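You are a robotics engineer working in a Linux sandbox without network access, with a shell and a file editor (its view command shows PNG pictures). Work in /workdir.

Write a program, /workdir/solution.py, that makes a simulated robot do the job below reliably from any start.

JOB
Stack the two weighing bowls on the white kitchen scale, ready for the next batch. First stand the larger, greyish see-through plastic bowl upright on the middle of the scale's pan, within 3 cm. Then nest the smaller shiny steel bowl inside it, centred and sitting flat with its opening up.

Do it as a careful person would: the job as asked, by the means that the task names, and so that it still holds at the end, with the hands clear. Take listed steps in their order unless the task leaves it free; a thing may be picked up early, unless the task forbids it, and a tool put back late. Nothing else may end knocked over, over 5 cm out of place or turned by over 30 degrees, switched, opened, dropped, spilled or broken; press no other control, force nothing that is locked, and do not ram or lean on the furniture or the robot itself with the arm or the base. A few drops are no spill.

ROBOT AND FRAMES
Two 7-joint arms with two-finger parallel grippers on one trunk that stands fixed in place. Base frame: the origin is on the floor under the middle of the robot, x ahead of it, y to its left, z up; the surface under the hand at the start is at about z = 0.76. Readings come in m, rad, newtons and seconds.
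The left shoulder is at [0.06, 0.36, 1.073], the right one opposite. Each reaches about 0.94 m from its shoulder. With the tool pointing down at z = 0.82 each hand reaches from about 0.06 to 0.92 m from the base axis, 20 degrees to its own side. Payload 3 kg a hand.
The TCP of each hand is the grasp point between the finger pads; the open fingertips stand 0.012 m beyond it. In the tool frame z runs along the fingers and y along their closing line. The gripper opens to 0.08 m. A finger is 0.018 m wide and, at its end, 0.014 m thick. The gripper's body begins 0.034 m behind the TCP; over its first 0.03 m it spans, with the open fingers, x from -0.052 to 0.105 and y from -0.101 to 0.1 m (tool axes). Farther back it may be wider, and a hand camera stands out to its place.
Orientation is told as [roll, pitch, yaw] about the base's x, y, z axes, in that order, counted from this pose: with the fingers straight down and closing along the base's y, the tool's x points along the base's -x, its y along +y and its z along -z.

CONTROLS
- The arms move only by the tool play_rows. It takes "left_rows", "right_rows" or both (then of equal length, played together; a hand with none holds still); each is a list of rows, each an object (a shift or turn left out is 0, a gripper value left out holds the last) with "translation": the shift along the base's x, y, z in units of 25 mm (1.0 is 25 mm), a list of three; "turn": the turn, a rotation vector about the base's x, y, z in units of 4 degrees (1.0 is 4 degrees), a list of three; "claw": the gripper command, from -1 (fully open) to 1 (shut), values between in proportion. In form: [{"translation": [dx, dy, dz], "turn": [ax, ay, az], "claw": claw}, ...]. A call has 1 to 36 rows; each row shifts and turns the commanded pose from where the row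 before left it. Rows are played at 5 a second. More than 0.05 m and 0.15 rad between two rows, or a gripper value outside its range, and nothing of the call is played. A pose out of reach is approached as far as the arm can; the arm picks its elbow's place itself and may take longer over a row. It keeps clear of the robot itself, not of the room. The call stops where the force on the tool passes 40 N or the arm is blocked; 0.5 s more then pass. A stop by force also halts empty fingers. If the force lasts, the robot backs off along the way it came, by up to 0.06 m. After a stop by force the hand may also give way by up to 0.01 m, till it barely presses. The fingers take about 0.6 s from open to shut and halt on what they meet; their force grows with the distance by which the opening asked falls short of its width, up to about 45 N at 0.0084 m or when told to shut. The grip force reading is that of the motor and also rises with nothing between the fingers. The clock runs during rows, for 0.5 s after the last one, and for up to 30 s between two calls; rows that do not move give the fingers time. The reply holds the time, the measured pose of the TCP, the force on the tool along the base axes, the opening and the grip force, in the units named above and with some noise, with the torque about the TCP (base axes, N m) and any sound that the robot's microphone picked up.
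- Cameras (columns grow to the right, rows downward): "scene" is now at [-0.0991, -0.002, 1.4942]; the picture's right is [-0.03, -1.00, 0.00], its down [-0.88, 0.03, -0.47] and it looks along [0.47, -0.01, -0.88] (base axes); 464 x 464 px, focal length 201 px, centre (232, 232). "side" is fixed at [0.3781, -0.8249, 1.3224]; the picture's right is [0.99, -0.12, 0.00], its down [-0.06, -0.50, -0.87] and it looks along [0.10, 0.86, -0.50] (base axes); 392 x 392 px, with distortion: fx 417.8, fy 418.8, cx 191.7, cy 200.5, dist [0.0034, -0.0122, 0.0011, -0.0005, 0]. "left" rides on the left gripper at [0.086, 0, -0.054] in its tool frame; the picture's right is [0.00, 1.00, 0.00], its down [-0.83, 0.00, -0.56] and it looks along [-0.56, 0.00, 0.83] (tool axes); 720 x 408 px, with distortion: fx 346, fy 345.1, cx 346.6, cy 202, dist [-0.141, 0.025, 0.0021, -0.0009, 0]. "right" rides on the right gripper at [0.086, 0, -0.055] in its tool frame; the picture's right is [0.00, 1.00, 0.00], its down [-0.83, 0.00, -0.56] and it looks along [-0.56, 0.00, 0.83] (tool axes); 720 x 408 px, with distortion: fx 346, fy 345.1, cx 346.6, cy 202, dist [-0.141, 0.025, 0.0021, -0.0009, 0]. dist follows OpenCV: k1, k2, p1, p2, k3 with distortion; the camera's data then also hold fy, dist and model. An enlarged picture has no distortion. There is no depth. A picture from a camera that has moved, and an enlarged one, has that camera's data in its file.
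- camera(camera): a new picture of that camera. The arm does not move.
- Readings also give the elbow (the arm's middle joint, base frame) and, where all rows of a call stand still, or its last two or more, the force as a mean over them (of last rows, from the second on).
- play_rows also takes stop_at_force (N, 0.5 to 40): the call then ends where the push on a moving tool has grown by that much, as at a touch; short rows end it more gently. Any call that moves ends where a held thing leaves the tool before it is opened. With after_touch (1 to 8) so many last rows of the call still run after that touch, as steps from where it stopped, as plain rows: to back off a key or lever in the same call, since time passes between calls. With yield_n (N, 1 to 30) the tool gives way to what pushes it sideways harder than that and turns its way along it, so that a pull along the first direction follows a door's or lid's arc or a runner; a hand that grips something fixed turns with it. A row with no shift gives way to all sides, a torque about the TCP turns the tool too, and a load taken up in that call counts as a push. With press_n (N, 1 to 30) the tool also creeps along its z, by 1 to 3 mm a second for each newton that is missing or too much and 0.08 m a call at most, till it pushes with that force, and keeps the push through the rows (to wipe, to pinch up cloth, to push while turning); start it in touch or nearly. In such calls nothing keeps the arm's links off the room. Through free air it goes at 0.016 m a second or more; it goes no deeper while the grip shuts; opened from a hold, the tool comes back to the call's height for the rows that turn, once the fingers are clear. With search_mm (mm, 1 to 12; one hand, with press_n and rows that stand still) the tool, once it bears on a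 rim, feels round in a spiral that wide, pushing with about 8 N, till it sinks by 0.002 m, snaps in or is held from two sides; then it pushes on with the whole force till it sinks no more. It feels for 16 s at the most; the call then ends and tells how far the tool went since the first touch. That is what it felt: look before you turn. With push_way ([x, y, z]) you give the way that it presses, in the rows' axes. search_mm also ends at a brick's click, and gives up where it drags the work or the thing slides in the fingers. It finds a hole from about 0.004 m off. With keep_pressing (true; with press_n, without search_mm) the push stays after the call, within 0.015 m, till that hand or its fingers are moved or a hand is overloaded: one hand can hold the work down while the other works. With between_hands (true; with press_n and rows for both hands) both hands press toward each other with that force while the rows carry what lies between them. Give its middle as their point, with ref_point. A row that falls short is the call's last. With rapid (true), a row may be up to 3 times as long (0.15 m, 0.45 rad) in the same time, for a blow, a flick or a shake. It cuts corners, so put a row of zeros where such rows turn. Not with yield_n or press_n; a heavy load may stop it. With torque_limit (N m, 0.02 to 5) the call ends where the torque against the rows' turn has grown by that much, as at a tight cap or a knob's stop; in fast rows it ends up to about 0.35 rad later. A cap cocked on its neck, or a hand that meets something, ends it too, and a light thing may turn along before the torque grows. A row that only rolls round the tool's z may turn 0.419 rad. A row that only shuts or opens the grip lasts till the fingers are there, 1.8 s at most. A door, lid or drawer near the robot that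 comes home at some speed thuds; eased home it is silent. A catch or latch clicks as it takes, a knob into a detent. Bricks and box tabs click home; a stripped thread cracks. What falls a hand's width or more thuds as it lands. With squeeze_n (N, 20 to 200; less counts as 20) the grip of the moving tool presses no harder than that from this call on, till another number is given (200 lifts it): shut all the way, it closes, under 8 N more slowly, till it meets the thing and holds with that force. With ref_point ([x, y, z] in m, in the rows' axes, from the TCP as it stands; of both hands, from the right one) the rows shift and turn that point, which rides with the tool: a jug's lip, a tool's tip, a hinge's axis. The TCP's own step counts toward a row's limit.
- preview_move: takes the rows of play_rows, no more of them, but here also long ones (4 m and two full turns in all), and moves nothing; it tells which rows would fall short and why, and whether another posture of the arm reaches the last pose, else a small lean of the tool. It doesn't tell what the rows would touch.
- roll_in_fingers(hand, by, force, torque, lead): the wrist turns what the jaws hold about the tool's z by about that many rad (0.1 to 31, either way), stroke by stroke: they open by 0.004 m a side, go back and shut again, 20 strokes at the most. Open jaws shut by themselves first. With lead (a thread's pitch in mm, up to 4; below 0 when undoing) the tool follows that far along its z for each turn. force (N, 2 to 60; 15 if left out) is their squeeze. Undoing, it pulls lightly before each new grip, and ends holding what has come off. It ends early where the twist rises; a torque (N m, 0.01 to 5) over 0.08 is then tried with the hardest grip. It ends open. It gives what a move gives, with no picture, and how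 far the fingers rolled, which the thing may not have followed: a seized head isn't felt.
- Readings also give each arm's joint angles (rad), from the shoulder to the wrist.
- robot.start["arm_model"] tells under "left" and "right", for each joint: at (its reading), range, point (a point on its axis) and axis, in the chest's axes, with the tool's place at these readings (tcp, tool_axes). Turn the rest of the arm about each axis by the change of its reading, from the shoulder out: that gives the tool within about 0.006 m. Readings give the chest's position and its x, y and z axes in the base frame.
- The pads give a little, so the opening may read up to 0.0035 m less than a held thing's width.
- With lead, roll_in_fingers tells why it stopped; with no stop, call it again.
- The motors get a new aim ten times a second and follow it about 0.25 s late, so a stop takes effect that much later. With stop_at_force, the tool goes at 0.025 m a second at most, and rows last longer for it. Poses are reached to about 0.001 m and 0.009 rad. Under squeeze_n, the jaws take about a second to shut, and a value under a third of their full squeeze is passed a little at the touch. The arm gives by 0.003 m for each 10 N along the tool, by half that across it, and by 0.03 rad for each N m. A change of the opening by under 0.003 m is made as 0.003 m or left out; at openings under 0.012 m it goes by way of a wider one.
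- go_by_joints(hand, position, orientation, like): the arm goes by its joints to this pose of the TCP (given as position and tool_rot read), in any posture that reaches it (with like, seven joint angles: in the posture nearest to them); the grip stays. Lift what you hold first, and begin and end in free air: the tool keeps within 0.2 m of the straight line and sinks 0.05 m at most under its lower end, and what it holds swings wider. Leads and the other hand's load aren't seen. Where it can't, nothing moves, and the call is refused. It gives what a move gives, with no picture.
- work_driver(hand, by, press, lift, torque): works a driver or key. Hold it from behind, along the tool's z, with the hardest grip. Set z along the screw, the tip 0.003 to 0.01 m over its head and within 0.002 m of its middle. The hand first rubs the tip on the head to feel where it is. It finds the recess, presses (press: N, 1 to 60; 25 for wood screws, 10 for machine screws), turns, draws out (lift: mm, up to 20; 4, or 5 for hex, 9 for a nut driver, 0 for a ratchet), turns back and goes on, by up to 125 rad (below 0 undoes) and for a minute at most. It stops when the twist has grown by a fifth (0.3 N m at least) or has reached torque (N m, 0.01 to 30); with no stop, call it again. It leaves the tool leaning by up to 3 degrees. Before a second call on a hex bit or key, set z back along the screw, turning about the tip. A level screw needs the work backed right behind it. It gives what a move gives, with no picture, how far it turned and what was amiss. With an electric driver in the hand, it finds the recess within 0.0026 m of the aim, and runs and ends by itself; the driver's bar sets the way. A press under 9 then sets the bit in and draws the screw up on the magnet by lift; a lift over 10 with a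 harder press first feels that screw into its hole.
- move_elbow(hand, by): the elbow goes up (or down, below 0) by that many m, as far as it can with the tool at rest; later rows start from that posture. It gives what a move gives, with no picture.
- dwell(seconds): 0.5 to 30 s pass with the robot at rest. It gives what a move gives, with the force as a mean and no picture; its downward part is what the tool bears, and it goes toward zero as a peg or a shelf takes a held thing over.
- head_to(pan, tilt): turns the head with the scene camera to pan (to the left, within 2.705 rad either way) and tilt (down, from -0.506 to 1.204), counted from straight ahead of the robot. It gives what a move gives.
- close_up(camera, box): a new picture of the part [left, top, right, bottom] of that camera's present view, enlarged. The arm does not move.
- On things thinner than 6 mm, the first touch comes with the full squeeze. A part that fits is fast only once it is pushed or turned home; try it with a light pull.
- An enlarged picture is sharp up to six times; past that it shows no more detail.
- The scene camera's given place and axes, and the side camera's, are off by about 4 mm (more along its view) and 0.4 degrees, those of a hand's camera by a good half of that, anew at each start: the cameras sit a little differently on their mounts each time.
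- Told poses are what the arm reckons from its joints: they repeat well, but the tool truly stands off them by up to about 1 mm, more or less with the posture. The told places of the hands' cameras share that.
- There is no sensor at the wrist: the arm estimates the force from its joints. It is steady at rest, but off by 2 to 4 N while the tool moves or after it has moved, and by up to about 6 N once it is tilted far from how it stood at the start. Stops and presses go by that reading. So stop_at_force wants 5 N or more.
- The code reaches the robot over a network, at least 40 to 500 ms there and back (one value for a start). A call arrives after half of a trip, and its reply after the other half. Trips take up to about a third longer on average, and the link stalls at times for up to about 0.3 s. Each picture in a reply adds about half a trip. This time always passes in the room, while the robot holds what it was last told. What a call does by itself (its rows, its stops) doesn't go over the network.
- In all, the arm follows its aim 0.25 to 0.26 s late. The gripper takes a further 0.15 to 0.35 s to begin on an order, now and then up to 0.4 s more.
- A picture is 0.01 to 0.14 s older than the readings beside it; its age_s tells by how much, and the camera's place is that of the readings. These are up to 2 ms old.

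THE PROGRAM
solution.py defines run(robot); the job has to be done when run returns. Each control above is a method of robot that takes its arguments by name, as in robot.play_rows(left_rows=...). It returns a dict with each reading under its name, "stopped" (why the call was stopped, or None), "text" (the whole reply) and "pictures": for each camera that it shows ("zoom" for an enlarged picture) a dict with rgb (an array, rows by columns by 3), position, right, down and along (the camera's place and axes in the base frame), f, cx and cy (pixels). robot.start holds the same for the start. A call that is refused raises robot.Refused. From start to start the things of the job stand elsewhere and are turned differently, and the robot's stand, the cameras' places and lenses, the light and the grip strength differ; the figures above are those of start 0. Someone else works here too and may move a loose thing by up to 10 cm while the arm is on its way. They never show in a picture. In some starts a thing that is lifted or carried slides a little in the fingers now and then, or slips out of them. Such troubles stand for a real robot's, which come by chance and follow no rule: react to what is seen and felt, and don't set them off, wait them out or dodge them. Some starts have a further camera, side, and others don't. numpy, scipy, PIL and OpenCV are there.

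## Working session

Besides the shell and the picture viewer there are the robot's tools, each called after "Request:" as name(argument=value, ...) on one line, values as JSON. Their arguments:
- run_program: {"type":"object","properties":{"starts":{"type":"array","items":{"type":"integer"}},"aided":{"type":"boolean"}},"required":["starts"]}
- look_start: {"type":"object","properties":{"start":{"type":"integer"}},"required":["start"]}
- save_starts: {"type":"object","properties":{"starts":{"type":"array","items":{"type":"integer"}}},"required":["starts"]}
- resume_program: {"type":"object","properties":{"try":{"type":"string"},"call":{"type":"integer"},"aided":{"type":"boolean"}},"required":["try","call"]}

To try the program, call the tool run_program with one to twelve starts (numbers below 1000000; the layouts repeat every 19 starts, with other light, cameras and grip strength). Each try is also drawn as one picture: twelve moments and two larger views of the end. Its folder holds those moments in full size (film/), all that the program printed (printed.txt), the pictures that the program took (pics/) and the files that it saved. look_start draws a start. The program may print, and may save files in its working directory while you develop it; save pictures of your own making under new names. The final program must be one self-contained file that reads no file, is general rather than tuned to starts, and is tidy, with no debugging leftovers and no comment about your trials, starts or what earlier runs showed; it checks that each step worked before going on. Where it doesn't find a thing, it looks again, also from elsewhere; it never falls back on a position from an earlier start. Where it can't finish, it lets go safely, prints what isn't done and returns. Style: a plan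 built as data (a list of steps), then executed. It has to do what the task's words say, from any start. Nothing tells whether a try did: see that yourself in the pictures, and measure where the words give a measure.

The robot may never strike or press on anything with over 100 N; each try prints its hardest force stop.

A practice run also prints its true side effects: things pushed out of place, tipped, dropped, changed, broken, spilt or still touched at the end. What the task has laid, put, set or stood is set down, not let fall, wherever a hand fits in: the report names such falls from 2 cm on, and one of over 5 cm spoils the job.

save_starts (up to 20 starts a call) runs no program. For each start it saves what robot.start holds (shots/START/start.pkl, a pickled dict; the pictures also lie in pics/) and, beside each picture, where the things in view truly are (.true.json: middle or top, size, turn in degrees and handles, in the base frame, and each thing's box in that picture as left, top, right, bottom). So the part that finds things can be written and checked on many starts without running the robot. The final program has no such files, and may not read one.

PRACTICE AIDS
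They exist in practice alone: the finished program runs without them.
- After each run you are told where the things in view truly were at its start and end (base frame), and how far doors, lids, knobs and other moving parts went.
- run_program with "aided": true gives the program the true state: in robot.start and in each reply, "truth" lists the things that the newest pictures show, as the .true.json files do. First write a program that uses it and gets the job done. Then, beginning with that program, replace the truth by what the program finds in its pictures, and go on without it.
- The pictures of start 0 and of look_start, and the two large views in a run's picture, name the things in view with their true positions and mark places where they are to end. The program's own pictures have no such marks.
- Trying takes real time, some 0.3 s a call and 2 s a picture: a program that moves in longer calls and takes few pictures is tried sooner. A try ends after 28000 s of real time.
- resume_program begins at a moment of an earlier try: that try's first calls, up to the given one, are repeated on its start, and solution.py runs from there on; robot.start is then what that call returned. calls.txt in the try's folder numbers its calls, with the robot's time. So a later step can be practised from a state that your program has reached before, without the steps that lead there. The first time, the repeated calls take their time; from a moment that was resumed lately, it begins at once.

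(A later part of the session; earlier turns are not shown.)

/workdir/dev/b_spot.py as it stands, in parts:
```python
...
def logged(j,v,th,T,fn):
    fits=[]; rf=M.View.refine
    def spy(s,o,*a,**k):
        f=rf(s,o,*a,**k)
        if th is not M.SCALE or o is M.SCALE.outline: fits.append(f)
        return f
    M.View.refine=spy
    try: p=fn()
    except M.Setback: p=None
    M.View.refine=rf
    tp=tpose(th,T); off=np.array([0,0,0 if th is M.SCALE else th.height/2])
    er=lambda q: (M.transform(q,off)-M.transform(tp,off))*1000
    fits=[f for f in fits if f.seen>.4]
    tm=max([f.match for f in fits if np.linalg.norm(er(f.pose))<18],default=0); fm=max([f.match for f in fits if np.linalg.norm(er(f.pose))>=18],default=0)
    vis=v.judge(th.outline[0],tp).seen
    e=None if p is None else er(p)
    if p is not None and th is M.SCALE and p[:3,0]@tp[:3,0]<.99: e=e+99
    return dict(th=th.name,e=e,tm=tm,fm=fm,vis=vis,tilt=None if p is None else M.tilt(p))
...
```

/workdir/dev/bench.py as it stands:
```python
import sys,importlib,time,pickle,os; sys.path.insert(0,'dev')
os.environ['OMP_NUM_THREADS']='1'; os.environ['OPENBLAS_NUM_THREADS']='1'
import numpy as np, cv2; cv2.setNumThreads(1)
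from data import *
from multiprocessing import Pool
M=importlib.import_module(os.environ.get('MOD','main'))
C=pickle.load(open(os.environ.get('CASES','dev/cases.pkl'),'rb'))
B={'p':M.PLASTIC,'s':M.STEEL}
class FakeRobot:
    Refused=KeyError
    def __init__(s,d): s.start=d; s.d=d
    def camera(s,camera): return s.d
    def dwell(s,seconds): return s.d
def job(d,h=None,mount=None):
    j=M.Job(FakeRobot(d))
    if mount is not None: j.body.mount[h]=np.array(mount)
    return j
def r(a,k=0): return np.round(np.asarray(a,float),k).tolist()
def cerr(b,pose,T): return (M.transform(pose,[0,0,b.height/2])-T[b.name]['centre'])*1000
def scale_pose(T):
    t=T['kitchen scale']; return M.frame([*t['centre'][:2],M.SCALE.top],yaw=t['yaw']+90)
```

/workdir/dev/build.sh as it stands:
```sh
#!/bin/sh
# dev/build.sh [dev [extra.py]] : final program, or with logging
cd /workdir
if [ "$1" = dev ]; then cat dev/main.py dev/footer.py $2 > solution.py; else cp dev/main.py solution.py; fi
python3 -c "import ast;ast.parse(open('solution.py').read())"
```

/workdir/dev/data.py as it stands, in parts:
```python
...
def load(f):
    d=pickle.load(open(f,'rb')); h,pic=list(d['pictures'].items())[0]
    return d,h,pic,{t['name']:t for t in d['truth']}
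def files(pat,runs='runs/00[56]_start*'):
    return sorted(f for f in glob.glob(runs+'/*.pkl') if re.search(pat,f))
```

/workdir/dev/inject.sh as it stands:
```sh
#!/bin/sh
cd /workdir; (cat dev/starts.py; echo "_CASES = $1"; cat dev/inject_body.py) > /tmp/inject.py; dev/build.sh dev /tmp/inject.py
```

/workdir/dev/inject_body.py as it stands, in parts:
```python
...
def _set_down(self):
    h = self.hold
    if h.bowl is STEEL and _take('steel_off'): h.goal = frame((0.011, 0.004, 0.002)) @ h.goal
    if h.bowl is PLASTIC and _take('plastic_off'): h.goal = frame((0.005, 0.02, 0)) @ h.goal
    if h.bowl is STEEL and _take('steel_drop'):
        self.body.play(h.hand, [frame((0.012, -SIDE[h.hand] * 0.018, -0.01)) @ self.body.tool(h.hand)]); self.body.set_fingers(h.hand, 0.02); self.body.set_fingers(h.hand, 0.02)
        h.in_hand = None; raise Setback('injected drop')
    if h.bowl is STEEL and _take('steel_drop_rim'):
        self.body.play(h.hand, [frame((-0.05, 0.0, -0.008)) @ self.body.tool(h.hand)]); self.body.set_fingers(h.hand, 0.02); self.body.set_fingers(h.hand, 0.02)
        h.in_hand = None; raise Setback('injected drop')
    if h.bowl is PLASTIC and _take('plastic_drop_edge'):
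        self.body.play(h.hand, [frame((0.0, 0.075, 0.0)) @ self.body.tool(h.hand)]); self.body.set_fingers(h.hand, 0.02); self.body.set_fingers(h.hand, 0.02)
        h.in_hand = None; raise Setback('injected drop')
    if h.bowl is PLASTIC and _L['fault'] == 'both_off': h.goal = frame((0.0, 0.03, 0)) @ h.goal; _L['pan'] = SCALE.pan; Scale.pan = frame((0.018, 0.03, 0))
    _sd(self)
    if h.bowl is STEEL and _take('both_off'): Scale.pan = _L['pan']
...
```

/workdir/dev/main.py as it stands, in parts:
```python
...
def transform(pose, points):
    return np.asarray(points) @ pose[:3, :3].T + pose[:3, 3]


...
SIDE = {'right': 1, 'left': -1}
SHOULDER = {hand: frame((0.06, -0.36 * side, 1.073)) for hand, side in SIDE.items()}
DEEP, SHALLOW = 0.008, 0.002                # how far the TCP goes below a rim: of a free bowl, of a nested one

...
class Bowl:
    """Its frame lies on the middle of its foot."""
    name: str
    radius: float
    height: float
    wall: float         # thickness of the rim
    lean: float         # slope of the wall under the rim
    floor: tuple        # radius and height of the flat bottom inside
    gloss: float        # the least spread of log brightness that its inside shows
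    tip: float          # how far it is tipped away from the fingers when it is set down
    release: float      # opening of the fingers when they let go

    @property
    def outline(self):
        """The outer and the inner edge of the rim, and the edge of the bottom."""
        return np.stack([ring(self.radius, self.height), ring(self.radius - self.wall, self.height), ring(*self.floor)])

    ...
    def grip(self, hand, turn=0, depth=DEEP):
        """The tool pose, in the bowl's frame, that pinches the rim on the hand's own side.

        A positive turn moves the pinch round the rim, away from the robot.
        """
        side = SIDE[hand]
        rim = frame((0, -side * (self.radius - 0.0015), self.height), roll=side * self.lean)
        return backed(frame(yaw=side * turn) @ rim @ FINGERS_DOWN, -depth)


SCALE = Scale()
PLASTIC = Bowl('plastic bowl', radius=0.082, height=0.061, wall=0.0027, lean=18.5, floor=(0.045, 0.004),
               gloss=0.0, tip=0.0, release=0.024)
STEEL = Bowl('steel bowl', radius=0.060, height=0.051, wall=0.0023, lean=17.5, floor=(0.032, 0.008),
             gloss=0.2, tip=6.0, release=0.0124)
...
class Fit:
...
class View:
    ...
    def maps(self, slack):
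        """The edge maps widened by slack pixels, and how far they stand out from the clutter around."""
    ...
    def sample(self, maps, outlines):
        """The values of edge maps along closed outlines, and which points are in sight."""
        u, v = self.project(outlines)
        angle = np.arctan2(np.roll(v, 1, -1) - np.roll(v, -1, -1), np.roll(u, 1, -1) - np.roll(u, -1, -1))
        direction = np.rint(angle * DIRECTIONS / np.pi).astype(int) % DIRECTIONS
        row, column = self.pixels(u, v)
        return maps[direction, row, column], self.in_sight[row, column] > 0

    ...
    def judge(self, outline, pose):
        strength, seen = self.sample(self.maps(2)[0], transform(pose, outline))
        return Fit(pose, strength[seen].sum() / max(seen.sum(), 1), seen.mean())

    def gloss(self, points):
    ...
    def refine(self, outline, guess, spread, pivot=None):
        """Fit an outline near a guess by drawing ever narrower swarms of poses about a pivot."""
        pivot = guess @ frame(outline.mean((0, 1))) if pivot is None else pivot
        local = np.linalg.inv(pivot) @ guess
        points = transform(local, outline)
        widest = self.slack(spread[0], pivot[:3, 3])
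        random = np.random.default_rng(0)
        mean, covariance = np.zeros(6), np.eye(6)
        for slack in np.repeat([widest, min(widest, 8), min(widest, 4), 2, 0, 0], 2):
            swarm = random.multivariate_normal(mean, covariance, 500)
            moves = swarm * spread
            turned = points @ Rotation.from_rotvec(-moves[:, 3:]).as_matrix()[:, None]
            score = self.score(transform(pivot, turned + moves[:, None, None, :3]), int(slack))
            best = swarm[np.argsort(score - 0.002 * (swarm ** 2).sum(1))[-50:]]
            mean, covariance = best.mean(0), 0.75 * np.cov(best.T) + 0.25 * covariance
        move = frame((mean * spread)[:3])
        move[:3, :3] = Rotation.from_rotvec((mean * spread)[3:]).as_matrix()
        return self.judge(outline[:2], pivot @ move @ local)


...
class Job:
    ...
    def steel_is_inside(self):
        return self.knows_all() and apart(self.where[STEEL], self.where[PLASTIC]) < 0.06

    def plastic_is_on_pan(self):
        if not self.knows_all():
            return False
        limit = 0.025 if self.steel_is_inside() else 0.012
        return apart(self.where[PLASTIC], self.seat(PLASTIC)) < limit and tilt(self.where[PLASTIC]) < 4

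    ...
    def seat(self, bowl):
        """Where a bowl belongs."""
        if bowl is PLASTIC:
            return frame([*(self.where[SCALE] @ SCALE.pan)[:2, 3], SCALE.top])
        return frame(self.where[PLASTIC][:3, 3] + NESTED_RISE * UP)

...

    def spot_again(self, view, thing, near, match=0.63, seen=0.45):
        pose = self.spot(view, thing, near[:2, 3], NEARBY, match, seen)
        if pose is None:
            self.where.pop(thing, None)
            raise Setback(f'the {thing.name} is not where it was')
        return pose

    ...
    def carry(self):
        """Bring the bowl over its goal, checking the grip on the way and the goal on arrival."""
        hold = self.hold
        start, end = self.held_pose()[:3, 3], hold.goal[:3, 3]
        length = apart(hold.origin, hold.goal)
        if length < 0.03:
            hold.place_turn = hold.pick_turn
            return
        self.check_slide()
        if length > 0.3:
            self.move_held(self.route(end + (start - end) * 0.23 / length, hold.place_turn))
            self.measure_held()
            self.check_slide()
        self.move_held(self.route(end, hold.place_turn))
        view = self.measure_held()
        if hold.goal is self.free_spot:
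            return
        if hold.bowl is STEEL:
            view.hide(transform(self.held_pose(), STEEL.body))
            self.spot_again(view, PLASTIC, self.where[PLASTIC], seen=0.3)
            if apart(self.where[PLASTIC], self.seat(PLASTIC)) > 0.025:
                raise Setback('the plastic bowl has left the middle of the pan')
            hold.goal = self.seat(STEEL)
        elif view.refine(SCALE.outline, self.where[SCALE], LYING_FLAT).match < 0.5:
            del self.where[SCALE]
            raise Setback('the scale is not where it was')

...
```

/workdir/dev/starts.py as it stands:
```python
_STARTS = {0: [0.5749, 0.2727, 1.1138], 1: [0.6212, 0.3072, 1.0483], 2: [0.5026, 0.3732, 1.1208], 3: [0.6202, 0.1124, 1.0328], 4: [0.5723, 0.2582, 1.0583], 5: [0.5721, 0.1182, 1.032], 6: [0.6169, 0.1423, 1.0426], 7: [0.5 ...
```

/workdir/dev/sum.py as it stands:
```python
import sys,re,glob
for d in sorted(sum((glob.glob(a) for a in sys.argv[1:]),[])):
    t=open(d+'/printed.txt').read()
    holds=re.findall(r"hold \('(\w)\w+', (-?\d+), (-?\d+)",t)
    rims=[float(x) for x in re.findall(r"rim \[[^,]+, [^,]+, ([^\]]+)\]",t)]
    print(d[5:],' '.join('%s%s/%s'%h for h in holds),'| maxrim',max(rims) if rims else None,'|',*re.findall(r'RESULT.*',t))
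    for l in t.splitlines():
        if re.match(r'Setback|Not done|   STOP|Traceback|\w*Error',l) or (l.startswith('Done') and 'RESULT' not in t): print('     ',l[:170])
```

```bash
cd /workdir && python3 - <<'E'
import sys; sys.path.insert(0,'dev')
from main import *; from data import *
for f in files('carry_[sp]','runs/0[01][09]_start*')[::3]:
    d,h,pic,T=load(f); b=STEEL if f[-5]=='s' else PLASTIC
    print(f[-5],h[0],(Rotation.from_matrix((d['in_hand']@b.grip(h))[:3,:3]).as_rotvec(degrees=True)*[SIDE[h],1,1]).round(1),end='; ')
s=open('dev/main.py').read()
a="""        strength, seen = self.sample(self.maps(2)[0], transform(pose, outline))
        return Fit(pose, strength[seen].sum() / max(seen.sum(), 1), seen.mean())
"""
b="""        \"\"\"The fit of a pose, told by the clearer of the outline's first two curves.\"\"\"
        strength, seen = self.sample(self.maps(2)[0], transform(pose, outline[:2]))
        return Fit(pose, ((strength * seen).sum(1) / np.maximum(seen.sum(1), 1)).max(), seen.mean())
"""
assert a in s; s=s.replace(a,b).replace("self.judge(outline[:2], pivot","self.judge(outline, pivot").replace("limit = 0.025 if self.steel_is_inside()","limit = 0.02 if self.steel_is_inside()").replace("self.seat(PLASTIC)) > 0.025:","self.seat(PLASTIC)) > 0.02:")
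open('dev/main.py','w').write(s)
E
sed -i 's/v.judge(th.outline\[0\],tp)/v.judge(th.outline,tp)/' dev/b_spot.py
export MOD=main SHOW=3; python3 dev/b_spot.py head,insp,stand; N=1 python3 dev/b_held.py
```

```text
p r [-0.5 -1.8 -6.6]; s r [-1.  -0.2 -1.1]; s l [-0.7  0.2  1.7]; p r [-0.4  2.4  1.8]; p r [-0.5 -0.9 -0.6]; s l [-1.3 -0.4 -2.6]; p r [-1.1  0.7 -3. ]; ('head', 'plastic bowl') n 48 ok 38 miss 0 wrong 2 true low [0.74, 0.75, 0.75, 0.75, 0.75] med 0.77 false high [0.86, 0.78, 0.77, 0.74] tilted 0 t 1.4
     008_start7/16_find_x [17.0, 3.0, 9.0] tm 0.00 fm 0.78 vis 1.00
     008_start7/23_find_x [17.0, 3.0, 6.0] tm 0.78 fm 0.77 vis 1.00
('head', 'scale') n 48 ok 34 miss 0 wrong 1 true low [0.69, 0.7, 0.7, 0.72, 0.72] med 0.77 false high [0.89, 0.66, 0.66, 0.64] tilted 0 t 1.4
     008_start17/01_find_x [-16.0, 10.0, 5.0] tm 0.00 fm 0.89 vis 1.00
('head', 'steel bowl') n 48 ok 18 miss 0 wrong 0 true low [0.74, 0.74, 0.75, 0.76, 0.78] med 0.84 false high [0.83, 0.83, 0.76, 0.71] tilted 0 t 1.4
('insp', 'no steel') n 32 ok 0 miss 0 wrong 0 true low [] med 0.0 false high [0.68, 0.68, 0.68, 0.68] tilted 0 t 0.9
('insp', 'plastic bowl') n 50 ok 50 miss 0 wrong 0 true low [0.76, 0.77, 0.77, 0.77, 0.78] med 0.83 false high [0.61, 0.5, 0.48, 0.47] tilted 0 t 0.8
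('insp', 'scale') n 72 ok 49 miss 0 wrong 0 true low [0.0, 0.0, 0.0, 0.9, 0.9] med 0.91 false high [0.69, 0.67, 0.66, 0.66] tilted 0 t 0.8
('insp', 'steel bowl') n 18 ok 18 miss 0 wrong 0 true low [0.79, 0.79, 0.79, 0.79, 0.79] med 0.79 false high [0.62, 0.62, 0.61, 0.59] tilted 0 t 0.8
('stand', 'plastic bowl') n 63 ok 62 miss 0 wrong 1 true low [0.78, 0.78, 0.78, 0.78, 0.79] med 0.83 false high [0.79, 0.53, 0.53, 0.52] tilted 0 t 1.3
     006_start3/05_near_p [-4.0, -19.0, -5.0] tm 0.00 fm 0.79 vis 0.79
('stand', 'steel bowl') n 42 ok 42 miss 0 wrong 0 true low [0.79, 0.81, 0.82, 0.82, 0.82] med 0.84 false high [0.47, 0.46, 0.45, 0.45] tilted 0 t 1.2
p n 86 bad 0 bad&accepted 0 good&rejected 0 err med/90/99 [1.1, 1.7, 2.9] tilt [0.3, 0.6, 1.0] match good [0.72, 0.73, 0.75, 0.79] bad []
s n 106 bad 0 bad&accepted 0 good&rejected 0 err med/90/99 [0.9, 1.8, 2.2] tilt [0.4, 0.7, 0.8] match good [0.72, 0.74, 0.75, 0.79] bad []
time 0.7715525391201178
```

```bash
cd /workdir && python3 - <<'E'
s=open('dev/main.py').read()
def rep(a,b):
    global s
    assert s.count(a)==1,(s.count(a),a)
    s=s.replace(a,b)
rep("    lean: float         # slope of the wall under the rim\n","")
rep("wall=0.0027, lean=18.5, ","wall=0.0027, "); rep("wall=0.0023, lean=17.5, ","wall=0.0023, ")
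rep("roll=side * self.lean","roll=side * LEAN")
rep("DEEP, SHALLOW =","LEAN = 18.5                                 # slope of a bowl's wall under its rim\nDEEP, SHALLOW =")
rep("match=0.63, seen=0.45","match=0.66, seen=0.45")
open('dev/main.py','w').write(s)
E
sed -i 's/h.goal = frame((0.0, 0.03, 0))/h.goal = frame((0.0, 0.034, 0))/; s/frame((0.018, 0.03, 0))/frame((0.018, 0.034, 0))/' dev/inject_body.py
dev/inject.sh "{7:'both_off',2:'steel_drop',9:'steel_drop_rim',5:'plastic_drop_edge',11:'relay'}"
```

```text
(no output)
```

Request:
run_program(starts=[7,2,9,5,11], aided=true)

```text
start 7: the program ran to its end; ended at 171 s after 106 calls; force stops 0; side effects: none; picture: runs/011_start7/film.png
truly, at the start (base frame, m): plastic bowl middle [0.438, -0.061, 0.79], turned 77.0 degrees; kitchen scale pan top [0.768, -0.35, 0.778], turned -90.0 degrees; steel bowl middle [0.436, 0.201, 0.785], turned 72.0 degrees; folded label card middle [0.65, 0.19, 0.765], its own corners [[0.639, 0.229, 0.774], [0.645, 0.151, 0.774], [0.641, 0.151, 0.761], [0.636, 0.228, 0.761]], 62% lying open; label card middle [0.65, 0.055, 0.761], its own corners [[0.633, 0.098, 0.76], [0.616, 0.022, 0.76], [0.667, 0.011, 0.76], [0.684, 0.088, 0.76]], 100% lying open; kitchen scale tare button middle [0.664, -0.405, 0.779], slid to -0.0 (shut 0.0, open 0.002); marker pen middle [0.66, -0.22, 0.769], turned -172.0 degrees; folded label card middle [0.651, 0.298, 0.765], its own corners [[0.638, 0.335, 0.774], [0.649, 0.258, 0.774], [0.645, 0.258, 0.762], [0.634, 0.335, 0.762]], 61% lying open; sachet offcut middle [0.729, 0.122, 0.761], its own corners [[0.705, 0.129, 0.761], [0.715, 0.101, 0.761], [0.752, 0.114, 0.761], [0.742, 0.143, 0.761]], 100% lying open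; label card middle [0.65, -0.045, 0.761], its own corners [[0.615, -0.014, 0.76], [0.634, -0.089, 0.76], [0.685, -0.076, 0.76], [0.666, -0.001, 0.76]], 100% lying open; punch pins middle [0.781, 0.15, 0.795], slid to -0.0 (shut 0.0, open 0.008); punch lever middle [0.787, 0.15, 0.799], turned to -0.0 degrees (shut 0.0, open 22.0); label card middle [0.725, 0.035, 0.761], its own corners [[0.686, 0.061, 0.761], [0.715, -0.011, 0.76], [0.764, 0.009, 0.76], [0.734, 0.081, 0.761]], 100% lying open; kitchen scale middle [0.75, -0.35, 0.769], turned -90.0 degrees; stapler arm middle [0.771, 0.28, 0.8], turned to -0.0 degrees (shut 0.0, open 4.0); label card middle [0.655, -0.138, 0.762], its own corners [[0.644, -0.093, 0.76], [0.617, -0.166, 0.76], [0.666, -0.183, 0.76], [0.693, -0.11, 0.76]], 100% lying open
truly, at the end (base frame, m): plastic bowl middle [0.772, -0.236, 0.802], turned 51.0 degrees; kitchen scale pan top [0.768, -0.35, 0.778], turned -90.0 degrees; steel bowl middle [0.771, -0.223, 0.8], turned 54.0 degrees; sachet strip middle [0.655, 0.532, 0.761], its own corners [[0.657, 0.653, 0.761], [0.627, 0.65, 0.761], [0.652, 0.412, 0.762], [0.682, 0.415, 0.761]], 100% lying open; flat pouch middle [0.69, 0.695, 0.76], its own corners [[0.63, 0.723, 0.76], [0.63, 0.668, 0.76], [0.75, 0.667, 0.76], [0.75, 0.722, 0.76]], 100% lying open; sachet strip middle [0.675, 0.483, 0.764], its own corners [[0.707, 0.599, 0.761], [0.677, 0.604, 0.764], [0.644, 0.367, 0.761], [0.674, 0.362, 0.761]], 100% lying open; sachet strip middle [0.689, 0.501, 0.763], its own corners [[0.667, 0.62, 0.762], [0.638, 0.611, 0.763], [0.711, 0.383, 0.762], [0.74, 0.392, 0.762]], 100% lying open; kitchen scale tare button middle [0.664, -0.405, 0.779], slid to -0.0 (shut 0.0, open 0.002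); flat pouch middle [0.69, 0.765, 0.76], its own corners [[0.628, 0.788, 0.76], [0.632, 0.734, 0.76], [0.752, 0.742, 0.76], [0.748, 0.797, 0.76]], 100% lying open; sachet strip middle [0.711, 0.522, 0.761], its own corners [[0.78, 0.621, 0.761], [0.754, 0.635, 0.761], [0.641, 0.423, 0.761], [0.668, 0.409, 0.761]], 100% lying open
truly, parts that move: kitchen scale tare button slides from 0 (shut) to 2 (open) mm: -0 at the start, -0 to -0 on the way, -0 at the end; punch pins slides from 0 (shut) to 8 (open) mm: -0 at the start, -0 to -0 on the way, -0 at the end; punch lever turns from 0 (shut) to 22 (open) degrees: -0 at the start, -0 to -0 on the way, -0 at the end; stapler arm turns from 0 (shut) to 4 (open) degrees: -0 at the start, -0 to -0 on the way, -0 at the end; staple magazine turns from 0 (shut) to 7 (open) degrees: -0 at the start, -0 to -0 on the way, -0 at the end

start 2: the program ran to its end; ended at 103 s after 55 calls; force stops 0; side effects: none; picture: runs/011_start2/film.png
truly, at the start (base frame, m): plastic bowl middle [0.307, 0.063, 0.79], turned 67.0 degrees; kitchen scale pan top [0.618, -0.2, 0.778], turned -90.0 degrees; steel bowl middle [0.363, 0.503, 0.785], turned -99.0 degrees; marker pen middle [0.51, -0.07, 0.769], turned -172.0 degrees; stapler arm middle [0.621, 0.43, 0.8], turned to -0.0 degrees (shut 0.0, open 4.0); label card middle [0.505, 0.012, 0.762], its own corners [[0.494, 0.057, 0.76], [0.467, -0.016, 0.76], [0.516, -0.033, 0.76], [0.543, 0.04, 0.76]], 100% lying open; punch lever middle [0.637, 0.3, 0.799], turned to -0.0 degrees (shut 0.0, open 22.0); punch pins middle [0.631, 0.3, 0.795], slid to -0.0 (shut 0.0, open 0.008); folded label card middle [0.5, 0.34, 0.765], its own corners [[0.489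, 0.379, 0.774], [0.495, 0.301, 0.774], [0.491, 0.301, 0.761], [0.486, 0.378, 0.761]], 62% lying open; staple magazine middle [0.621, 0.43, 0.785], turned to -0.0 degrees (shut 0.0, open 7.0); spice jar middle [0.76, 0.371, 1.38], turned -90.0 degrees; folded label card middle [0.501, 0.448, 0.765], its own corners [[0.488, 0.485, 0.774], [0.499, 0.408, 0.774], [0.495, 0.408, 0.762], [0.484, 0.485, 0.762]], 61% lying open; spice jar middle [0.76, 0.434, 1.38], turned -90.0 degrees; spice jar middle [0.76, 0.308, 1.38], turned -90.0 degrees; stapler middle [0.62, 0.43, 0.775], turned -180.0 degrees; label card middle [0.582, -0.005, 0.761], its own corners [[0.549, 0.028, 0.76], [0.564, -0.048, 0.76], [0.615, -0.038, 0.76], [0.6, 0.038, 0.76]], 100% lying open
truly, at the end (base frame, m): plastic bowl middle [0.616, -0.199, 0.808], turned 48.0 degrees; kitchen scale pan top [0.618, -0.2, 0.778], turned -90.0 degrees; steel bowl middle [0.62, -0.196, 0.81], turned -84.0 degrees; sachet strip middle [0.505, 0.682, 0.761], its own corners [[0.507, 0.803, 0.761], [0.477, 0.8, 0.761], [0.502, 0.562, 0.762], [0.532, 0.565, 0.761]], 100% lying open; sachet strip middle [0.525, 0.633, 0.764], its own corners [[0.557, 0.749, 0.761], [0.527, 0.754, 0.764], [0.494, 0.517, 0.761], [0.524, 0.512, 0.761]], 100% lying open; sachet strip middle [0.539, 0.651, 0.763], its own corners [[0.517, 0.77, 0.762], [0.488, 0.761, 0.763], [0.561, 0.533, 0.762], [0.59, 0.542, 0.762]], 100% lying open; sachet strip middle [0.561, 0.672, 0.761], its own corners [[0.63, 0.771, 0.761], [0.604, 0.785, 0.761], [0.491, 0.573, 0.761], [0.518, 0.559, 0.761]], 100% lying open; sachet strip middle [0.572, 0.622, 0.762], its own corners [[0.663, 0.701, 0.762], [0.641, 0.721, 0.762], [0.481, 0.543, 0.761],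 [0.503, 0.523, 0.761]], 100% lying open; sachet strip middle [0.574, 0.676, 0.763], its own corners [[0.498, 0.77, 0.762], [0.477, 0.749, 0.762], [0.649, 0.582, 0.762], [0.67, 0.604, 0.761]], 100% lying open; sachet strip middle [0.579, 0.641, 0.761], its own corners [[0.528, 0.751, 0.761], [0.503, 0.735, 0.761], [0.63, 0.532, 0.762], [0.655, 0.548, 0.762]], 100% lying open; sachet strip middle [0.587, 0.613, 0.765], its own corners [[0.53, 0.719, 0.767], [0.506, 0.701, 0.765], [0.646, 0.507, 0.761], [0.67, 0.525, 0.761]], 100% lying open; sachet strip middle [0.573, 0.703, 0.763], its own corners [[0.658, 0.789, 0.761], [0.634, 0.807, 0.761], [0.487, 0.618, 0.761], [0.511, 0.599, 0.763]], 100% lying open; folded label card middle [0.501, 0.448, 0.765], its own corners [[0.488, 0.485, 0.774], [0.499, 0.408, 0.774], [0.495, 0.408, 0.762], [0.484, 0.485, 0.762]], 61% lying open; sachet strip middle [0.602, 0.636, 0.763], its own corners [[0.649, 0.746, 0.762], [0.621, 0.755, 0.762], [0.555, 0.525, 0.761], [0.584, 0.517, 0.761]], 100% lying open; sachet strip middle [0.589, 0.694, 0.762], its own corners [[0.583, 0.815, 0.762], [0.554, 0.809, 0.762], [0.595, 0.574, 0.761], [0.625, 0.579, 0.763]], 100% lying open; sachet strip middle [0.645, 0.651, 0.761], its own corners [[0.664, 0.771, 0.761], [0.634, 0.772, 0.761], [0.626, 0.532, 0.761], [0.656, 0.531, 0.761]], 100% lying open
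truly, parts that move: stapler arm turns from 0 (shut) to 4 (open) degrees: -0 at the start, -0 to -0 on the way, -0 at the end; punch lever turns from 0 (shut) to 22 (open) degrees: -0 at the start, -0 to -0 on the way, -0 at the end; punch pins slides from 0 (shut) to 8 (open) mm: -0 at the start, -0 to -0 on the way, -0 at the end; staple magazine turns from 0 (shut) to 7 (open) degrees: -0 at the start, -0 to -0 on the way, -0 at the end; kitchen scale tare button slides from 0 (shut) to 2 (open) mm: -0 at the start, -0 to -0 on the way, -0 at the end

start 9: the program ran to its end; ended at 94 s after 57 calls; force stops 0; side effects: none; picture: runs/011_start9/film.png
truly, at the start (base frame, m): plastic bowl middle [0.322, 0.089, 0.79], turned 104.0 degrees; kitchen scale pan top [0.668, -0.2, 0.778], turned -90.0 degrees; steel bowl middle [0.32, 0.27, 0.785], turned -9.0 degrees; marker pen middle [0.56, -0.07, 0.769], turned -172.0 degrees; label card middle [0.555, 0.012, 0.762], its own corners [[0.544, 0.057, 0.76], [0.517, -0.016, 0.76], [0.566, -0.034, 0.76], [0.593, 0.039, 0.76]], 100% lying open; folded label card middle [0.55, 0.34, 0.765], its own corners [[0.54, 0.378, 0.774], [0.545, 0.301, 0.774], [0.541, 0.3, 0.761], [0.536, 0.378, 0.761]], 62% lying open; label card middle [0.632, -0.005, 0.761], its own corners [[0.599, 0.028, 0.76], [0.614, -0.048, 0.76], [0.665, -0.039, 0.76], [0.65, 0.038, 0.76]], 100% lying open; kitchen scale tare button middle [0.564, -0.255, 0.779], slid to -0.0 (shut 0.0, open 0.002); punch lever middle [0.687, 0.3, 0.799], turned to -0.0 degrees (shut 0.0, open 22.0); punch pins middle [0.681, 0.3, 0.795], slid to -0.0 (shut 0.0, open 0.008); label card middle [0.55, 0.205, 0.761], its own corners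 [[0.533, 0.248, 0.76], [0.517, 0.172, 0.76], [0.567, 0.161, 0.76], [0.584, 0.237, 0.76]], 100% lying open; stapler arm middle [0.671, 0.43, 0.8], turned to -0.0 degrees (shut 0.0, open 4.0); folded label card middle [0.551, 0.448, 0.765], its own corners [[0.538, 0.485, 0.774], [0.549, 0.408, 0.774], [0.545, 0.407, 0.762], [0.534, 0.485, 0.762]], 61% lying open; sachet offcut middle [0.629, 0.272, 0.761], its own corners [[0.605, 0.279, 0.761], [0.615, 0.251, 0.761], [0.653, 0.264, 0.761], [0.642, 0.292, 0.761]], 100% lying open; label card middle [0.55, 0.105, 0.761], its own corners [[0.515, 0.136, 0.76], [0.534, 0.061, 0.76], [0.585, 0.073, 0.76], [0.566, 0.149, 0.76]], 100% lying open; kitchen scale middle [0.65, -0.2, 0.769], turned -90.0 degrees
truly, at the end (base frame, m): plastic bowl middle [0.654, -0.212, 0.808], turned 77.0 degrees; kitchen scale pan top [0.668, -0.2, 0.778], turned -90.0 degrees; steel bowl middle [0.653, -0.214, 0.81], turned -73.0 degrees; sachet strip middle [0.555, 0.682, 0.761], its own corners [[0.557, 0.803, 0.761], [0.527, 0.8, 0.761], [0.552, 0.561, 0.762], [0.582, 0.565, 0.761]], 100% lying open; sachet strip middle [0.576, 0.633, 0.764], its own corners [[0.607, 0.749, 0.761], [0.578, 0.753, 0.764], [0.544, 0.516, 0.761], [0.574, 0.512, 0.761]], 100% lying open; sachet strip middle [0.59, 0.651, 0.763], its own corners [[0.567, 0.77, 0.762], [0.538, 0.76, 0.763], [0.611, 0.533, 0.762], [0.64, 0.541, 0.762]], 100% lying open; sachet strip middle [0.611, 0.672, 0.761], its own corners [[0.681, 0.771, 0.761], [0.654, 0.785, 0.761], [0.542, 0.573, 0.761], [0.568, 0.559, 0.761]], 100% lying open; folded label card middle [0.551, 0.448, 0.765], its own corners [[0.538, 0.485, 0.774], [0.549, 0.408, 0.774], [0.545, 0.407, 0.762], [0.534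, 0.485, 0.762]], 61% lying open; sachet strip middle [0.622, 0.622, 0.762], its own corners [[0.714, 0.701, 0.762], [0.691, 0.721, 0.762], [0.531, 0.543, 0.761], [0.553, 0.523, 0.761]], 100% lying open; sachet strip middle [0.624, 0.676, 0.763], its own corners [[0.549, 0.77, 0.762], [0.528, 0.749, 0.762], [0.7, 0.582, 0.762], [0.721, 0.604, 0.761]], 100% lying open; sachet strip middle [0.629, 0.641, 0.761], its own corners [[0.579, 0.751, 0.761], [0.553, 0.735, 0.761], [0.68, 0.531, 0.762], [0.706, 0.547, 0.762]], 100% lying open; sachet strip middle [0.638, 0.613, 0.765], its own corners [[0.58, 0.719, 0.767], [0.556, 0.701, 0.765], [0.696, 0.507, 0.761], [0.72, 0.525, 0.761]], 100% lying open; sachet strip middle [0.623, 0.703, 0.763], its own corners [[0.708, 0.788, 0.761], [0.685, 0.807, 0.761], [0.538, 0.618, 0.761], [0.561, 0.599, 0.763]], 100% lying open; sachet strip middle [0.64, 0.694, 0.762], its own corners [[0.634, 0.814, 0.762], [0.604, 0.809, 0.762], [0.646, 0.573, 0.761], [0.675, 0.578, 0.763]], 100% lying open; sachet strip middle [0.652, 0.636, 0.763], its own corners [[0.7, 0.746, 0.762], [0.671, 0.755, 0.762], [0.605, 0.525, 0.761], [0.634, 0.517, 0.761]], 100% lying open; flat pouch middle [0.59, 0.845, 0.76], its own corners [[0.53, 0.872, 0.76], [0.53, 0.817, 0.76], [0.65, 0.817, 0.76], [0.65, 0.872, 0.76]], 100% lying open
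truly, parts that move: kitchen scale tare button slides from 0 (shut) to 2 (open) mm: -0 at the start, -0 to -0 on the way, -0 at the end; punch lever turns from 0 (shut) to 22 (open) degrees: -0 at the start, -0 to -0 on the way, -0 at the end; punch pins slides from 0 (shut) to 8 (open) mm: -0 at the start, -0 to -0 on the way, -0 at the end; stapler arm turns from 0 (shut) to 4 (open) degrees: -0 at the start, -0 to -0 on the way, -0 at the end; staple magazine turns from 0 (shut) to 7 (open) degrees: -0 at the start, -0 to -0 on the way, -0 at the end

start 5: the program ran to its end; ended at 231 s after 139 calls; force stops 0; side effects: none; picture: runs/011_start5/film.png
truly, at the start (base frame, m): plastic bowl middle [0.335, -0.12, 0.79], turned 100.0 degrees; kitchen scale pan top [0.668, -0.3, 0.778], turned -90.0 degrees; steel bowl middle [0.412, 0.24, 0.785], turned 45.0 degrees; label card middle [0.55, 0.105, 0.761], its own corners [[0.533, 0.148, 0.76], [0.517, 0.072, 0.76], [0.567, 0.061, 0.76], [0.584, 0.137, 0.76]], 100% lying open; punch lever middle [0.687, 0.2, 0.799], turned to -0.0 degrees (shut 0.0, open 22.0); punch pins middle [0.681, 0.2, 0.795], slid to -0.0 (shut 0.0, open 0.008); label card middle [0.625, 0.085, 0.761], its own corners [[0.586, 0.111, 0.761], [0.615, 0.039, 0.76], [0.664, 0.058, 0.76], [0.635, 0.131, 0.761]], 100% lying open; sachet offcut middle [0.629, 0.172, 0.761], its own corners [[0.605, 0.179, 0.761], [0.615, 0.151, 0.761], [0.653, 0.164, 0.761], [0.642, 0.192, 0.761]], 100% lying open; label card middle [0.55, 0.005, 0.761], its own corners [[0.515, 0.036, 0.76], [0.534, -0.039, 0.76], [0.585, -0.027, 0.76], [0.566, 0.049, 0.76]], 100% lying open; folded label card middle [0.55, 0.24, 0.765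], its own corners [[0.54, 0.278, 0.774], [0.545, 0.201, 0.774], [0.541, 0.2, 0.761], [0.536, 0.278, 0.761]], 62% lying open; hole punch middle [0.69, 0.2, 0.77], turned -90.0 degrees; label card middle [0.63, -0.01, 0.762], its own corners [[0.608, 0.031, 0.76], [0.6, -0.046, 0.76], [0.652, -0.052, 0.76], [0.66, 0.026, 0.76]], 100% lying open; stapler arm middle [0.671, 0.33, 0.8], turned to -0.0 degrees (shut 0.0, open 4.0); kitchen scale tare button middle [0.564, -0.355, 0.779], slid to -0.0 (shut 0.0, open 0.002); label card middle [0.555, -0.088, 0.762], its own corners [[0.544, -0.043, 0.76], [0.517, -0.116, 0.76], [0.566, -0.134, 0.76], [0.593, -0.061, 0.76]], 100% lying open; staple magazine middle [0.671, 0.33, 0.785], turned to -0.0 degrees (shut 0.0, open 7.0)
truly, at the end (base frame, m): plastic bowl middle [0.663, -0.301, 0.808], turned 57.0 degrees; kitchen scale pan top [0.668, -0.3, 0.778], turned -90.0 degrees; steel bowl middle [0.666, -0.299, 0.81], turned 28.0 degrees; sachet strip middle [0.555, 0.582, 0.761], its own corners [[0.557, 0.703, 0.761], [0.527, 0.7, 0.761], [0.552, 0.461, 0.762], [0.582, 0.465, 0.761]], 100% lying open; sachet strip middle [0.575, 0.533, 0.764], its own corners [[0.607, 0.649, 0.761], [0.577, 0.653, 0.764], [0.544, 0.416, 0.761], [0.574, 0.412, 0.761]], 100% lying open; sachet strip middle [0.59, 0.551, 0.763], its own corners [[0.567, 0.67, 0.762], [0.538, 0.66, 0.763], [0.611, 0.433, 0.762], [0.64, 0.441, 0.762]], 100% lying open; sachet strip middle [0.611, 0.572, 0.761], its own corners [[0.681, 0.671, 0.761], [0.654, 0.685, 0.761], [0.542, 0.473, 0.761], [0.568, 0.459, 0.761]], 100% lying open; sachet strip middle [0.623, 0.603, 0.763], its own corners [[0.708, 0.688, 0.761], [0.685, 0.707, 0.761], [0.538, 0.518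, 0.761], [0.561, 0.499, 0.763]], 100% lying open; flat pouch middle [0.59, 0.745, 0.76], its own corners [[0.53, 0.772, 0.76], [0.53, 0.717, 0.76], [0.65, 0.717, 0.76], [0.65, 0.772, 0.76]], 100% lying open; sachet strip middle [0.624, 0.576, 0.763], its own corners [[0.549, 0.67, 0.762], [0.528, 0.649, 0.762], [0.7, 0.482, 0.762], [0.72, 0.504, 0.761]], 100% lying open; sachet strip middle [0.64, 0.594, 0.762], its own corners [[0.634, 0.714, 0.762], [0.604, 0.709, 0.762], [0.646, 0.473, 0.761], [0.675, 0.478, 0.763]], 100% lying open; sachet strip middle [0.622, 0.522, 0.762], its own corners [[0.713, 0.601, 0.762], [0.691, 0.621, 0.762], [0.531, 0.443, 0.761], [0.553, 0.423, 0.761]], 100% lying open; sachet strip middle [0.629, 0.541, 0.761], its own corners [[0.579, 0.651, 0.761], [0.553, 0.635, 0.761], [0.68, 0.431, 0.762], [0.706, 0.447, 0.762]], 100% lying open; sachet strip middle [0.638, 0.513, 0.765], its own corners [[0.58, 0.619, 0.767], [0.556, 0.601, 0.765], [0.696, 0.407, 0.761], [0.72, 0.425, 0.761]], 100% lying open; sachet strip middle [0.652, 0.536, 0.763], its own corners [[0.7, 0.646, 0.762], [0.671, 0.655, 0.762], [0.605, 0.425, 0.761], [0.634, 0.417, 0.761]], 100% lying open; flat pouch middle [0.59, 0.815, 0.76], its own corners [[0.528, 0.838, 0.76], [0.532, 0.783, 0.76], [0.652, 0.792, 0.76], [0.648, 0.847, 0.76]], 100% lying open
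truly, parts that move: punch lever turns from 0 (shut) to 22 (open) degrees: -0 at the start, -0 to -0 on the way, -0 at the end; punch pins slides from 0 (shut) to 8 (open) mm: -0 at the start, -0 to -0 on the way, -0 at the end; stapler arm turns from 0 (shut) to 4 (open) degrees: -0 at the start, -0 to -0 on the way, -0 at the end; kitchen scale tare button slides from 0 (shut) to 2 (open) mm: -0 at the start, -0 to -0 on the way, -0 at the end; staple magazine turns from 0 (shut) to 7 (open) degrees: -0 at the start, -0 to -0 on the way, -0 at the end

start 11: the program ran to its end; ended at 118 s after 63 calls; force stops 0; side effects: none; picture: runs/011_start11/film.png
truly, at the start (base frame, m): plastic bowl middle [0.346, -0.152, 0.79], turned -117.0 degrees; kitchen scale pan top [0.668, -0.3, 0.778], turned -90.0 degrees; steel bowl middle [0.414, 0.138, 0.785], turned -76.0 degrees; punch lever middle [0.687, 0.2, 0.799], turned to -0.0 degrees (shut 0.0, open 22.0); punch pins middle [0.681, 0.2, 0.795], slid to -0.0 (shut 0.0, open 0.008); sachet offcut middle [0.629, 0.172, 0.761], its own corners [[0.605, 0.179, 0.761], [0.615, 0.151, 0.761], [0.652, 0.164, 0.761], [0.642, 0.193, 0.761]], 100% lying open; hole punch middle [0.69, 0.2, 0.77], turned -90.0 degrees; label card middle [0.625, 0.085, 0.761], its own corners [[0.586, 0.111, 0.761], [0.615, 0.039, 0.76], [0.664, 0.059, 0.76], [0.634, 0.131, 0.761]], 100% lying open; label card middle [0.55, 0.105, 0.761], its own corners [[0.533, 0.148, 0.76], [0.516, 0.072, 0.76], [0.567, 0.061, 0.76], [0.584, 0.138, 0.76]], 100% lying open; stapler arm middle [0.671, 0.33, 0.8], turned to -0.0 degrees (shut 0.0, open 4.0); folded label card middle [0.55, 0.24, 0.765], its own corners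 [[0.539, 0.279, 0.774], [0.545, 0.201, 0.774], [0.541, 0.201, 0.761], [0.536, 0.278, 0.761]], 62% lying open; staple magazine middle [0.671, 0.33, 0.785], turned to -0.0 degrees (shut 0.0, open 7.0); label card middle [0.63, -0.01, 0.762], its own corners [[0.608, 0.031, 0.76], [0.6, -0.046, 0.76], [0.652, -0.051, 0.76], [0.66, 0.026, 0.76]], 100% lying open; label card middle [0.55, 0.005, 0.761], its own corners [[0.515, 0.036, 0.76], [0.534, -0.039, 0.76], [0.585, -0.026, 0.76], [0.566, 0.049, 0.76]], 100% lying open; stapler middle [0.67, 0.33, 0.775], turned -180.0 degrees; kitchen scale tare button middle [0.564, -0.355, 0.779], slid to -0.0 (shut 0.0, open 0.002)
truly, at the end (base frame, m): plastic bowl middle [0.664, -0.3, 0.808], turned -135.0 degrees; kitchen scale pan top [0.668, -0.3, 0.778], turned -90.0 degrees; steel bowl middle [0.666, -0.299, 0.81], turned -94.0 degrees; sachet strip middle [0.555, 0.582, 0.761], its own corners [[0.557, 0.703, 0.761], [0.527, 0.7, 0.761], [0.552, 0.462, 0.762], [0.582, 0.465, 0.761]], 100% lying open; sachet strip middle [0.575, 0.533, 0.764], its own corners [[0.607, 0.649, 0.761], [0.577, 0.654, 0.764], [0.544, 0.417, 0.761], [0.574, 0.412, 0.761]], 100% lying open; sachet strip middle [0.589, 0.551, 0.763], its own corners [[0.567, 0.67, 0.762], [0.538, 0.661, 0.763], [0.611, 0.433, 0.762], [0.64, 0.442, 0.762]], 100% lying open; sachet strip middle [0.611, 0.572, 0.761], its own corners [[0.68, 0.671, 0.761], [0.654, 0.685, 0.761], [0.541, 0.473, 0.761], [0.568, 0.459, 0.761]], 100% lying open; sachet strip middle [0.623, 0.603, 0.763], its own corners [[0.708, 0.689, 0.761], [0.684, 0.707, 0.761], [0.537, 0.518, 0.761], [0.561, 0.499, 0.763]], 100% lying open; sachet strip middle [0.624, 0.576, 0.763], its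 own corners [[0.548, 0.67, 0.762], [0.527, 0.649, 0.762], [0.699, 0.482, 0.762], [0.72, 0.504, 0.761]], 100% lying open; flat pouch middle [0.59, 0.745, 0.76], its own corners [[0.53, 0.773, 0.76], [0.53, 0.718, 0.76], [0.65, 0.717, 0.76], [0.65, 0.772, 0.76]], 100% lying open; sachet strip middle [0.622, 0.522, 0.762], its own corners [[0.713, 0.601, 0.762], [0.691, 0.621, 0.762], [0.531, 0.443, 0.761], [0.553, 0.423, 0.761]], 100% lying open; sachet strip middle [0.639, 0.594, 0.762], its own corners [[0.633, 0.715, 0.762], [0.604, 0.709, 0.762], [0.645, 0.474, 0.761], [0.675, 0.479, 0.763]], 100% lying open; sachet strip middle [0.629, 0.541, 0.761], its own corners [[0.578, 0.651, 0.761], [0.553, 0.635, 0.761], [0.68, 0.432, 0.762], [0.705, 0.448, 0.762]], 100% lying open; sachet strip middle [0.637, 0.513, 0.765], its own corners [[0.58, 0.619, 0.767], [0.556, 0.601, 0.765], [0.696, 0.407, 0.761], [0.72, 0.425, 0.761]], 100% lying open; sachet strip middle [0.652, 0.536, 0.763], its own corners [[0.699, 0.646, 0.762], [0.671, 0.655, 0.762], [0.605, 0.425, 0.761], [0.634, 0.417, 0.761]], 100% lying open; kitchen scale tare button middle [0.564, -0.355, 0.779], slid to -0.0 (shut 0.0, open 0.002)
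truly, parts that move: punch lever turns from 0 (shut) to 22 (open) degrees: -0 at the start, -0 to -0 on the way, -0 at the end; punch pins slides from 0 (shut) to 8 (open) mm: -0 at the start, -0 to -0 on the way, -0 at the end; stapler arm turns from 0 (shut) to 4 (open) degrees: -0 at the start, -0 to -0 on the way, -0 at the end; staple magazine turns from 0 (shut) to 7 (open) degrees: -0 at the start, -0 to -0 on the way, -0 at the end; kitchen scale tare button slides from 0 (shut) to 2 (open) mm: -0 at the start, -0 to -0 on the way, -0 at the end
```

```bash
cd /workdir && python3 dev/sum.py 'runs/011_*' | cut -c1-150; grep -A40 INJECT runs/011_start7/printed.txt | grep -v ' pic ' | cut -c1-165
```

```text
011_start11 r0/-20 l0/-20 r0/-20 | maxrim 2.7 | RESULT pan [-4.0, 0.0, 30.0] steel [2.0, 1.0, 2.0] tilts 0 0 t 117.3
      Setback: the steel bowl has been moved.
011_start2 r0/-20 l0/-20 | maxrim -5.9 | RESULT pan [-2.0, 1.0, 30.0] steel [4.0, 3.0, 2.0] tilts 0 0 t 102.9
      Setback: injected drop.
011_start5 r0/-20 r0/-20 r0/-20 r0/-20 r0/-20 r0/-20 r0/-20 | maxrim 2.3 | RESULT pan [-5.0, -1.0, 30.0] steel [3.0, 2.0, 2.0] tilts 0 0 t 230.8
      Setback: the plastic bowl has been moved.
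      Setback: injected drop.
      Setback: the plastic bowl does not lie in the hand as it should.
         STOP stopped in row 9 (right hand): the force on the tool changed by as much as was asked; the commanded pose now lies on the [0.66, -0.308, 
      Setback: the plastic bowl does not lie in the hand as it should.
      Setback: the plastic bowl does not lie in the hand as it should.
011_start7 r0/-20 r0/-20 r0/-20 r0/-20 r0/-20 r-20/-20 | maxrim -6.5 | RESULT pan [4.0, 114.0, 24.0] steel [-1.0, 13.0, -2.0] tilts 16 16 t 171.1
      Setback: the fingers missed the rim of the steel bowl.
      Setback: the fingers missed the rim of the steel bowl.
      Setback: the fingers missed the rim of the steel bowl.
      Setback: the steel bowl is not where it was.
      Not done, or not seen to be done: take the steel bowl out of a misplaced plastic bowl.
      Not done, or not seen to be done: stand the plastic bowl on the middle of the pan.
      Not done, or not seen to be done: nest the steel bowl in the plastic bowl, centred and flat.
011_start9 r0/-20 r0/-20 r0/-20 | maxrim -7.2 | RESULT pan [-14.0, -12.0, 30.0] steel [-1.0, -2.0, 2.0] tilts 0 0 t 93.5
      Setback: the steel bowl has been moved.
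      Setback: injected drop.
INJECT both_off
    spot plastic bowl [0.764, -0.323, 0.778] tilt 0.0 err [-1.0, 0.0, 1.0] true tilt 0 ['0.79/0.49/0.79/0.81 s1.00', '0.79/0.79 s1.00']
    spot steel bowl [0.768, -0.321, 0.784] tilt 0.0 err [1.0, 1.0, -0.0] true tilt 0 ['0.78/0.52/0.52/0.51 s1.00', '0.79/0.79 s1.00']
    spot scale [0.748, -0.349, 0.782] tilt 0.0 err [-2.0, 1.0, 4.0] true tilt 0 ['0.91/0.64/0.60/0.66 s0.61']
Step: take the steel bowl out of a misplaced plastic bowl.
    hold ('right', 0, -20, [0.444, -0.056, 0.76])
    spot steel bowl [0.767, -0.322, 0.784] tilt 0.0 err [0.0, 0.0, -0.0] true tilt 0 ['0.78/0.48/0.60/0.43 s1.00', '0.79/0.79 s1.00']
    spot steel bowl [0.768, -0.321, 0.785] tilt 0.0 err [1.0, 1.0, 0.0] true tilt 0 ['0.81/0.41/0.50/0.38 s0.83', '0.81/0.80 s0.83']
Setback: the fingers missed the rim of the steel bowl.
Step: find the scale and both bowls.
    spot steel bowl [0.768, -0.312, 0.788] tilt 0.0 err [-1.0, -3.0, 4.0] true tilt 0 ['0.79/0.52/0.82/0.43 s1.00', '0.80/0.78 s1.00']
    spot plastic bowl [0.769, -0.299, 0.779] tilt 0.0 err [-1.0, 0.0, 1.0] true tilt 0 ['0.81/0.46/0.80/0.79 s0.98', '0.79/0.79 s0.98']
    spot steel bowl [0.769, -0.309, 0.785] tilt 0.0 err [0.0, 0.0, 0.0] true tilt 0 ['0.78/0.54/0.49/0.78 s1.00', '0.80/0.78 s1.00']
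    spot scale [0.748, -0.349, 0.782] tilt 0.0 err [-2.0, 1.0, 4.0] true tilt 0 ['0.90/0.64/0.60/0.57 s0.65']
Step: take the steel bowl out of a misplaced plastic bowl.
    hold ('right', 0, -20, [0.444, -0.056, 0.76])
    spot steel bowl [0.769, -0.309, 0.785] tilt 0.0 err [0.0, -0.0, 1.0] true tilt 0 ['0.80/0.52/0.81/0.52 s1.00', '0.79/0.78 s1.00']
    spot steel bowl [0.769, -0.309, 0.785] tilt 0.0 err [0.0, 0.0, 1.0] true tilt 0 ['0.79/0.42/0.39/0.36 s0.83', '0.81/0.80 s0.83']
Setback: the fingers missed the rim of the steel bowl.
Step: find the scale and both bowls.
    spot steel bowl [0.77, -0.298, 0.784] tilt 0.0 err [1.0, 0.0, -0.0] true tilt 0 ['0.79/0.43/0.52/0.46 s1.00', '0.80/0.81 s1.00']
    spot plastic bowl [0.77, -0.286, 0.779] tilt 0.0 err [0.0, -1.0, 1.0] true tilt 0 ['0.78/0.77/0.78/0.78 s0.94', '0.78/0.78 s0.94']
    spot steel bowl [0.77, -0.298, 0.784] tilt 0.0 err [1.0, 0.0, -0.0] true tilt 0 ['0.78/0.55/0.45/0.57 s1.00', '0.79/0.78 s1.00']
    spot scale [0.748, -0.349, 0.781] tilt 0.0 err [-2.0, 1.0, 3.0] true tilt 0 ['0.91/0.63/0.56/0.61 s0.66']
Step: take the steel bowl out of a misplaced plastic bowl.
    hold ('right', 0, -20, [0.444, -0.056, 0.76])
    spot steel bowl [0.77, -0.298, 0.785] tilt 0.0 err [1.0, 0.0, 0.0] true tilt 0 ['0.79/0.50/0.80/0.80 s1.00', '0.81/0.81 s1.00']
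    spot steel bowl [0.77, -0.298, 0.785] tilt 0.0 err [1.0, 0.0, 1.0] true tilt 0 ['0.81/0.44/0.35/0.81 s0.83', '0.80/0.81 s0.84']
Setback: the fingers missed the rim of the steel bowl.
Step: find the scale and both bowls.
```

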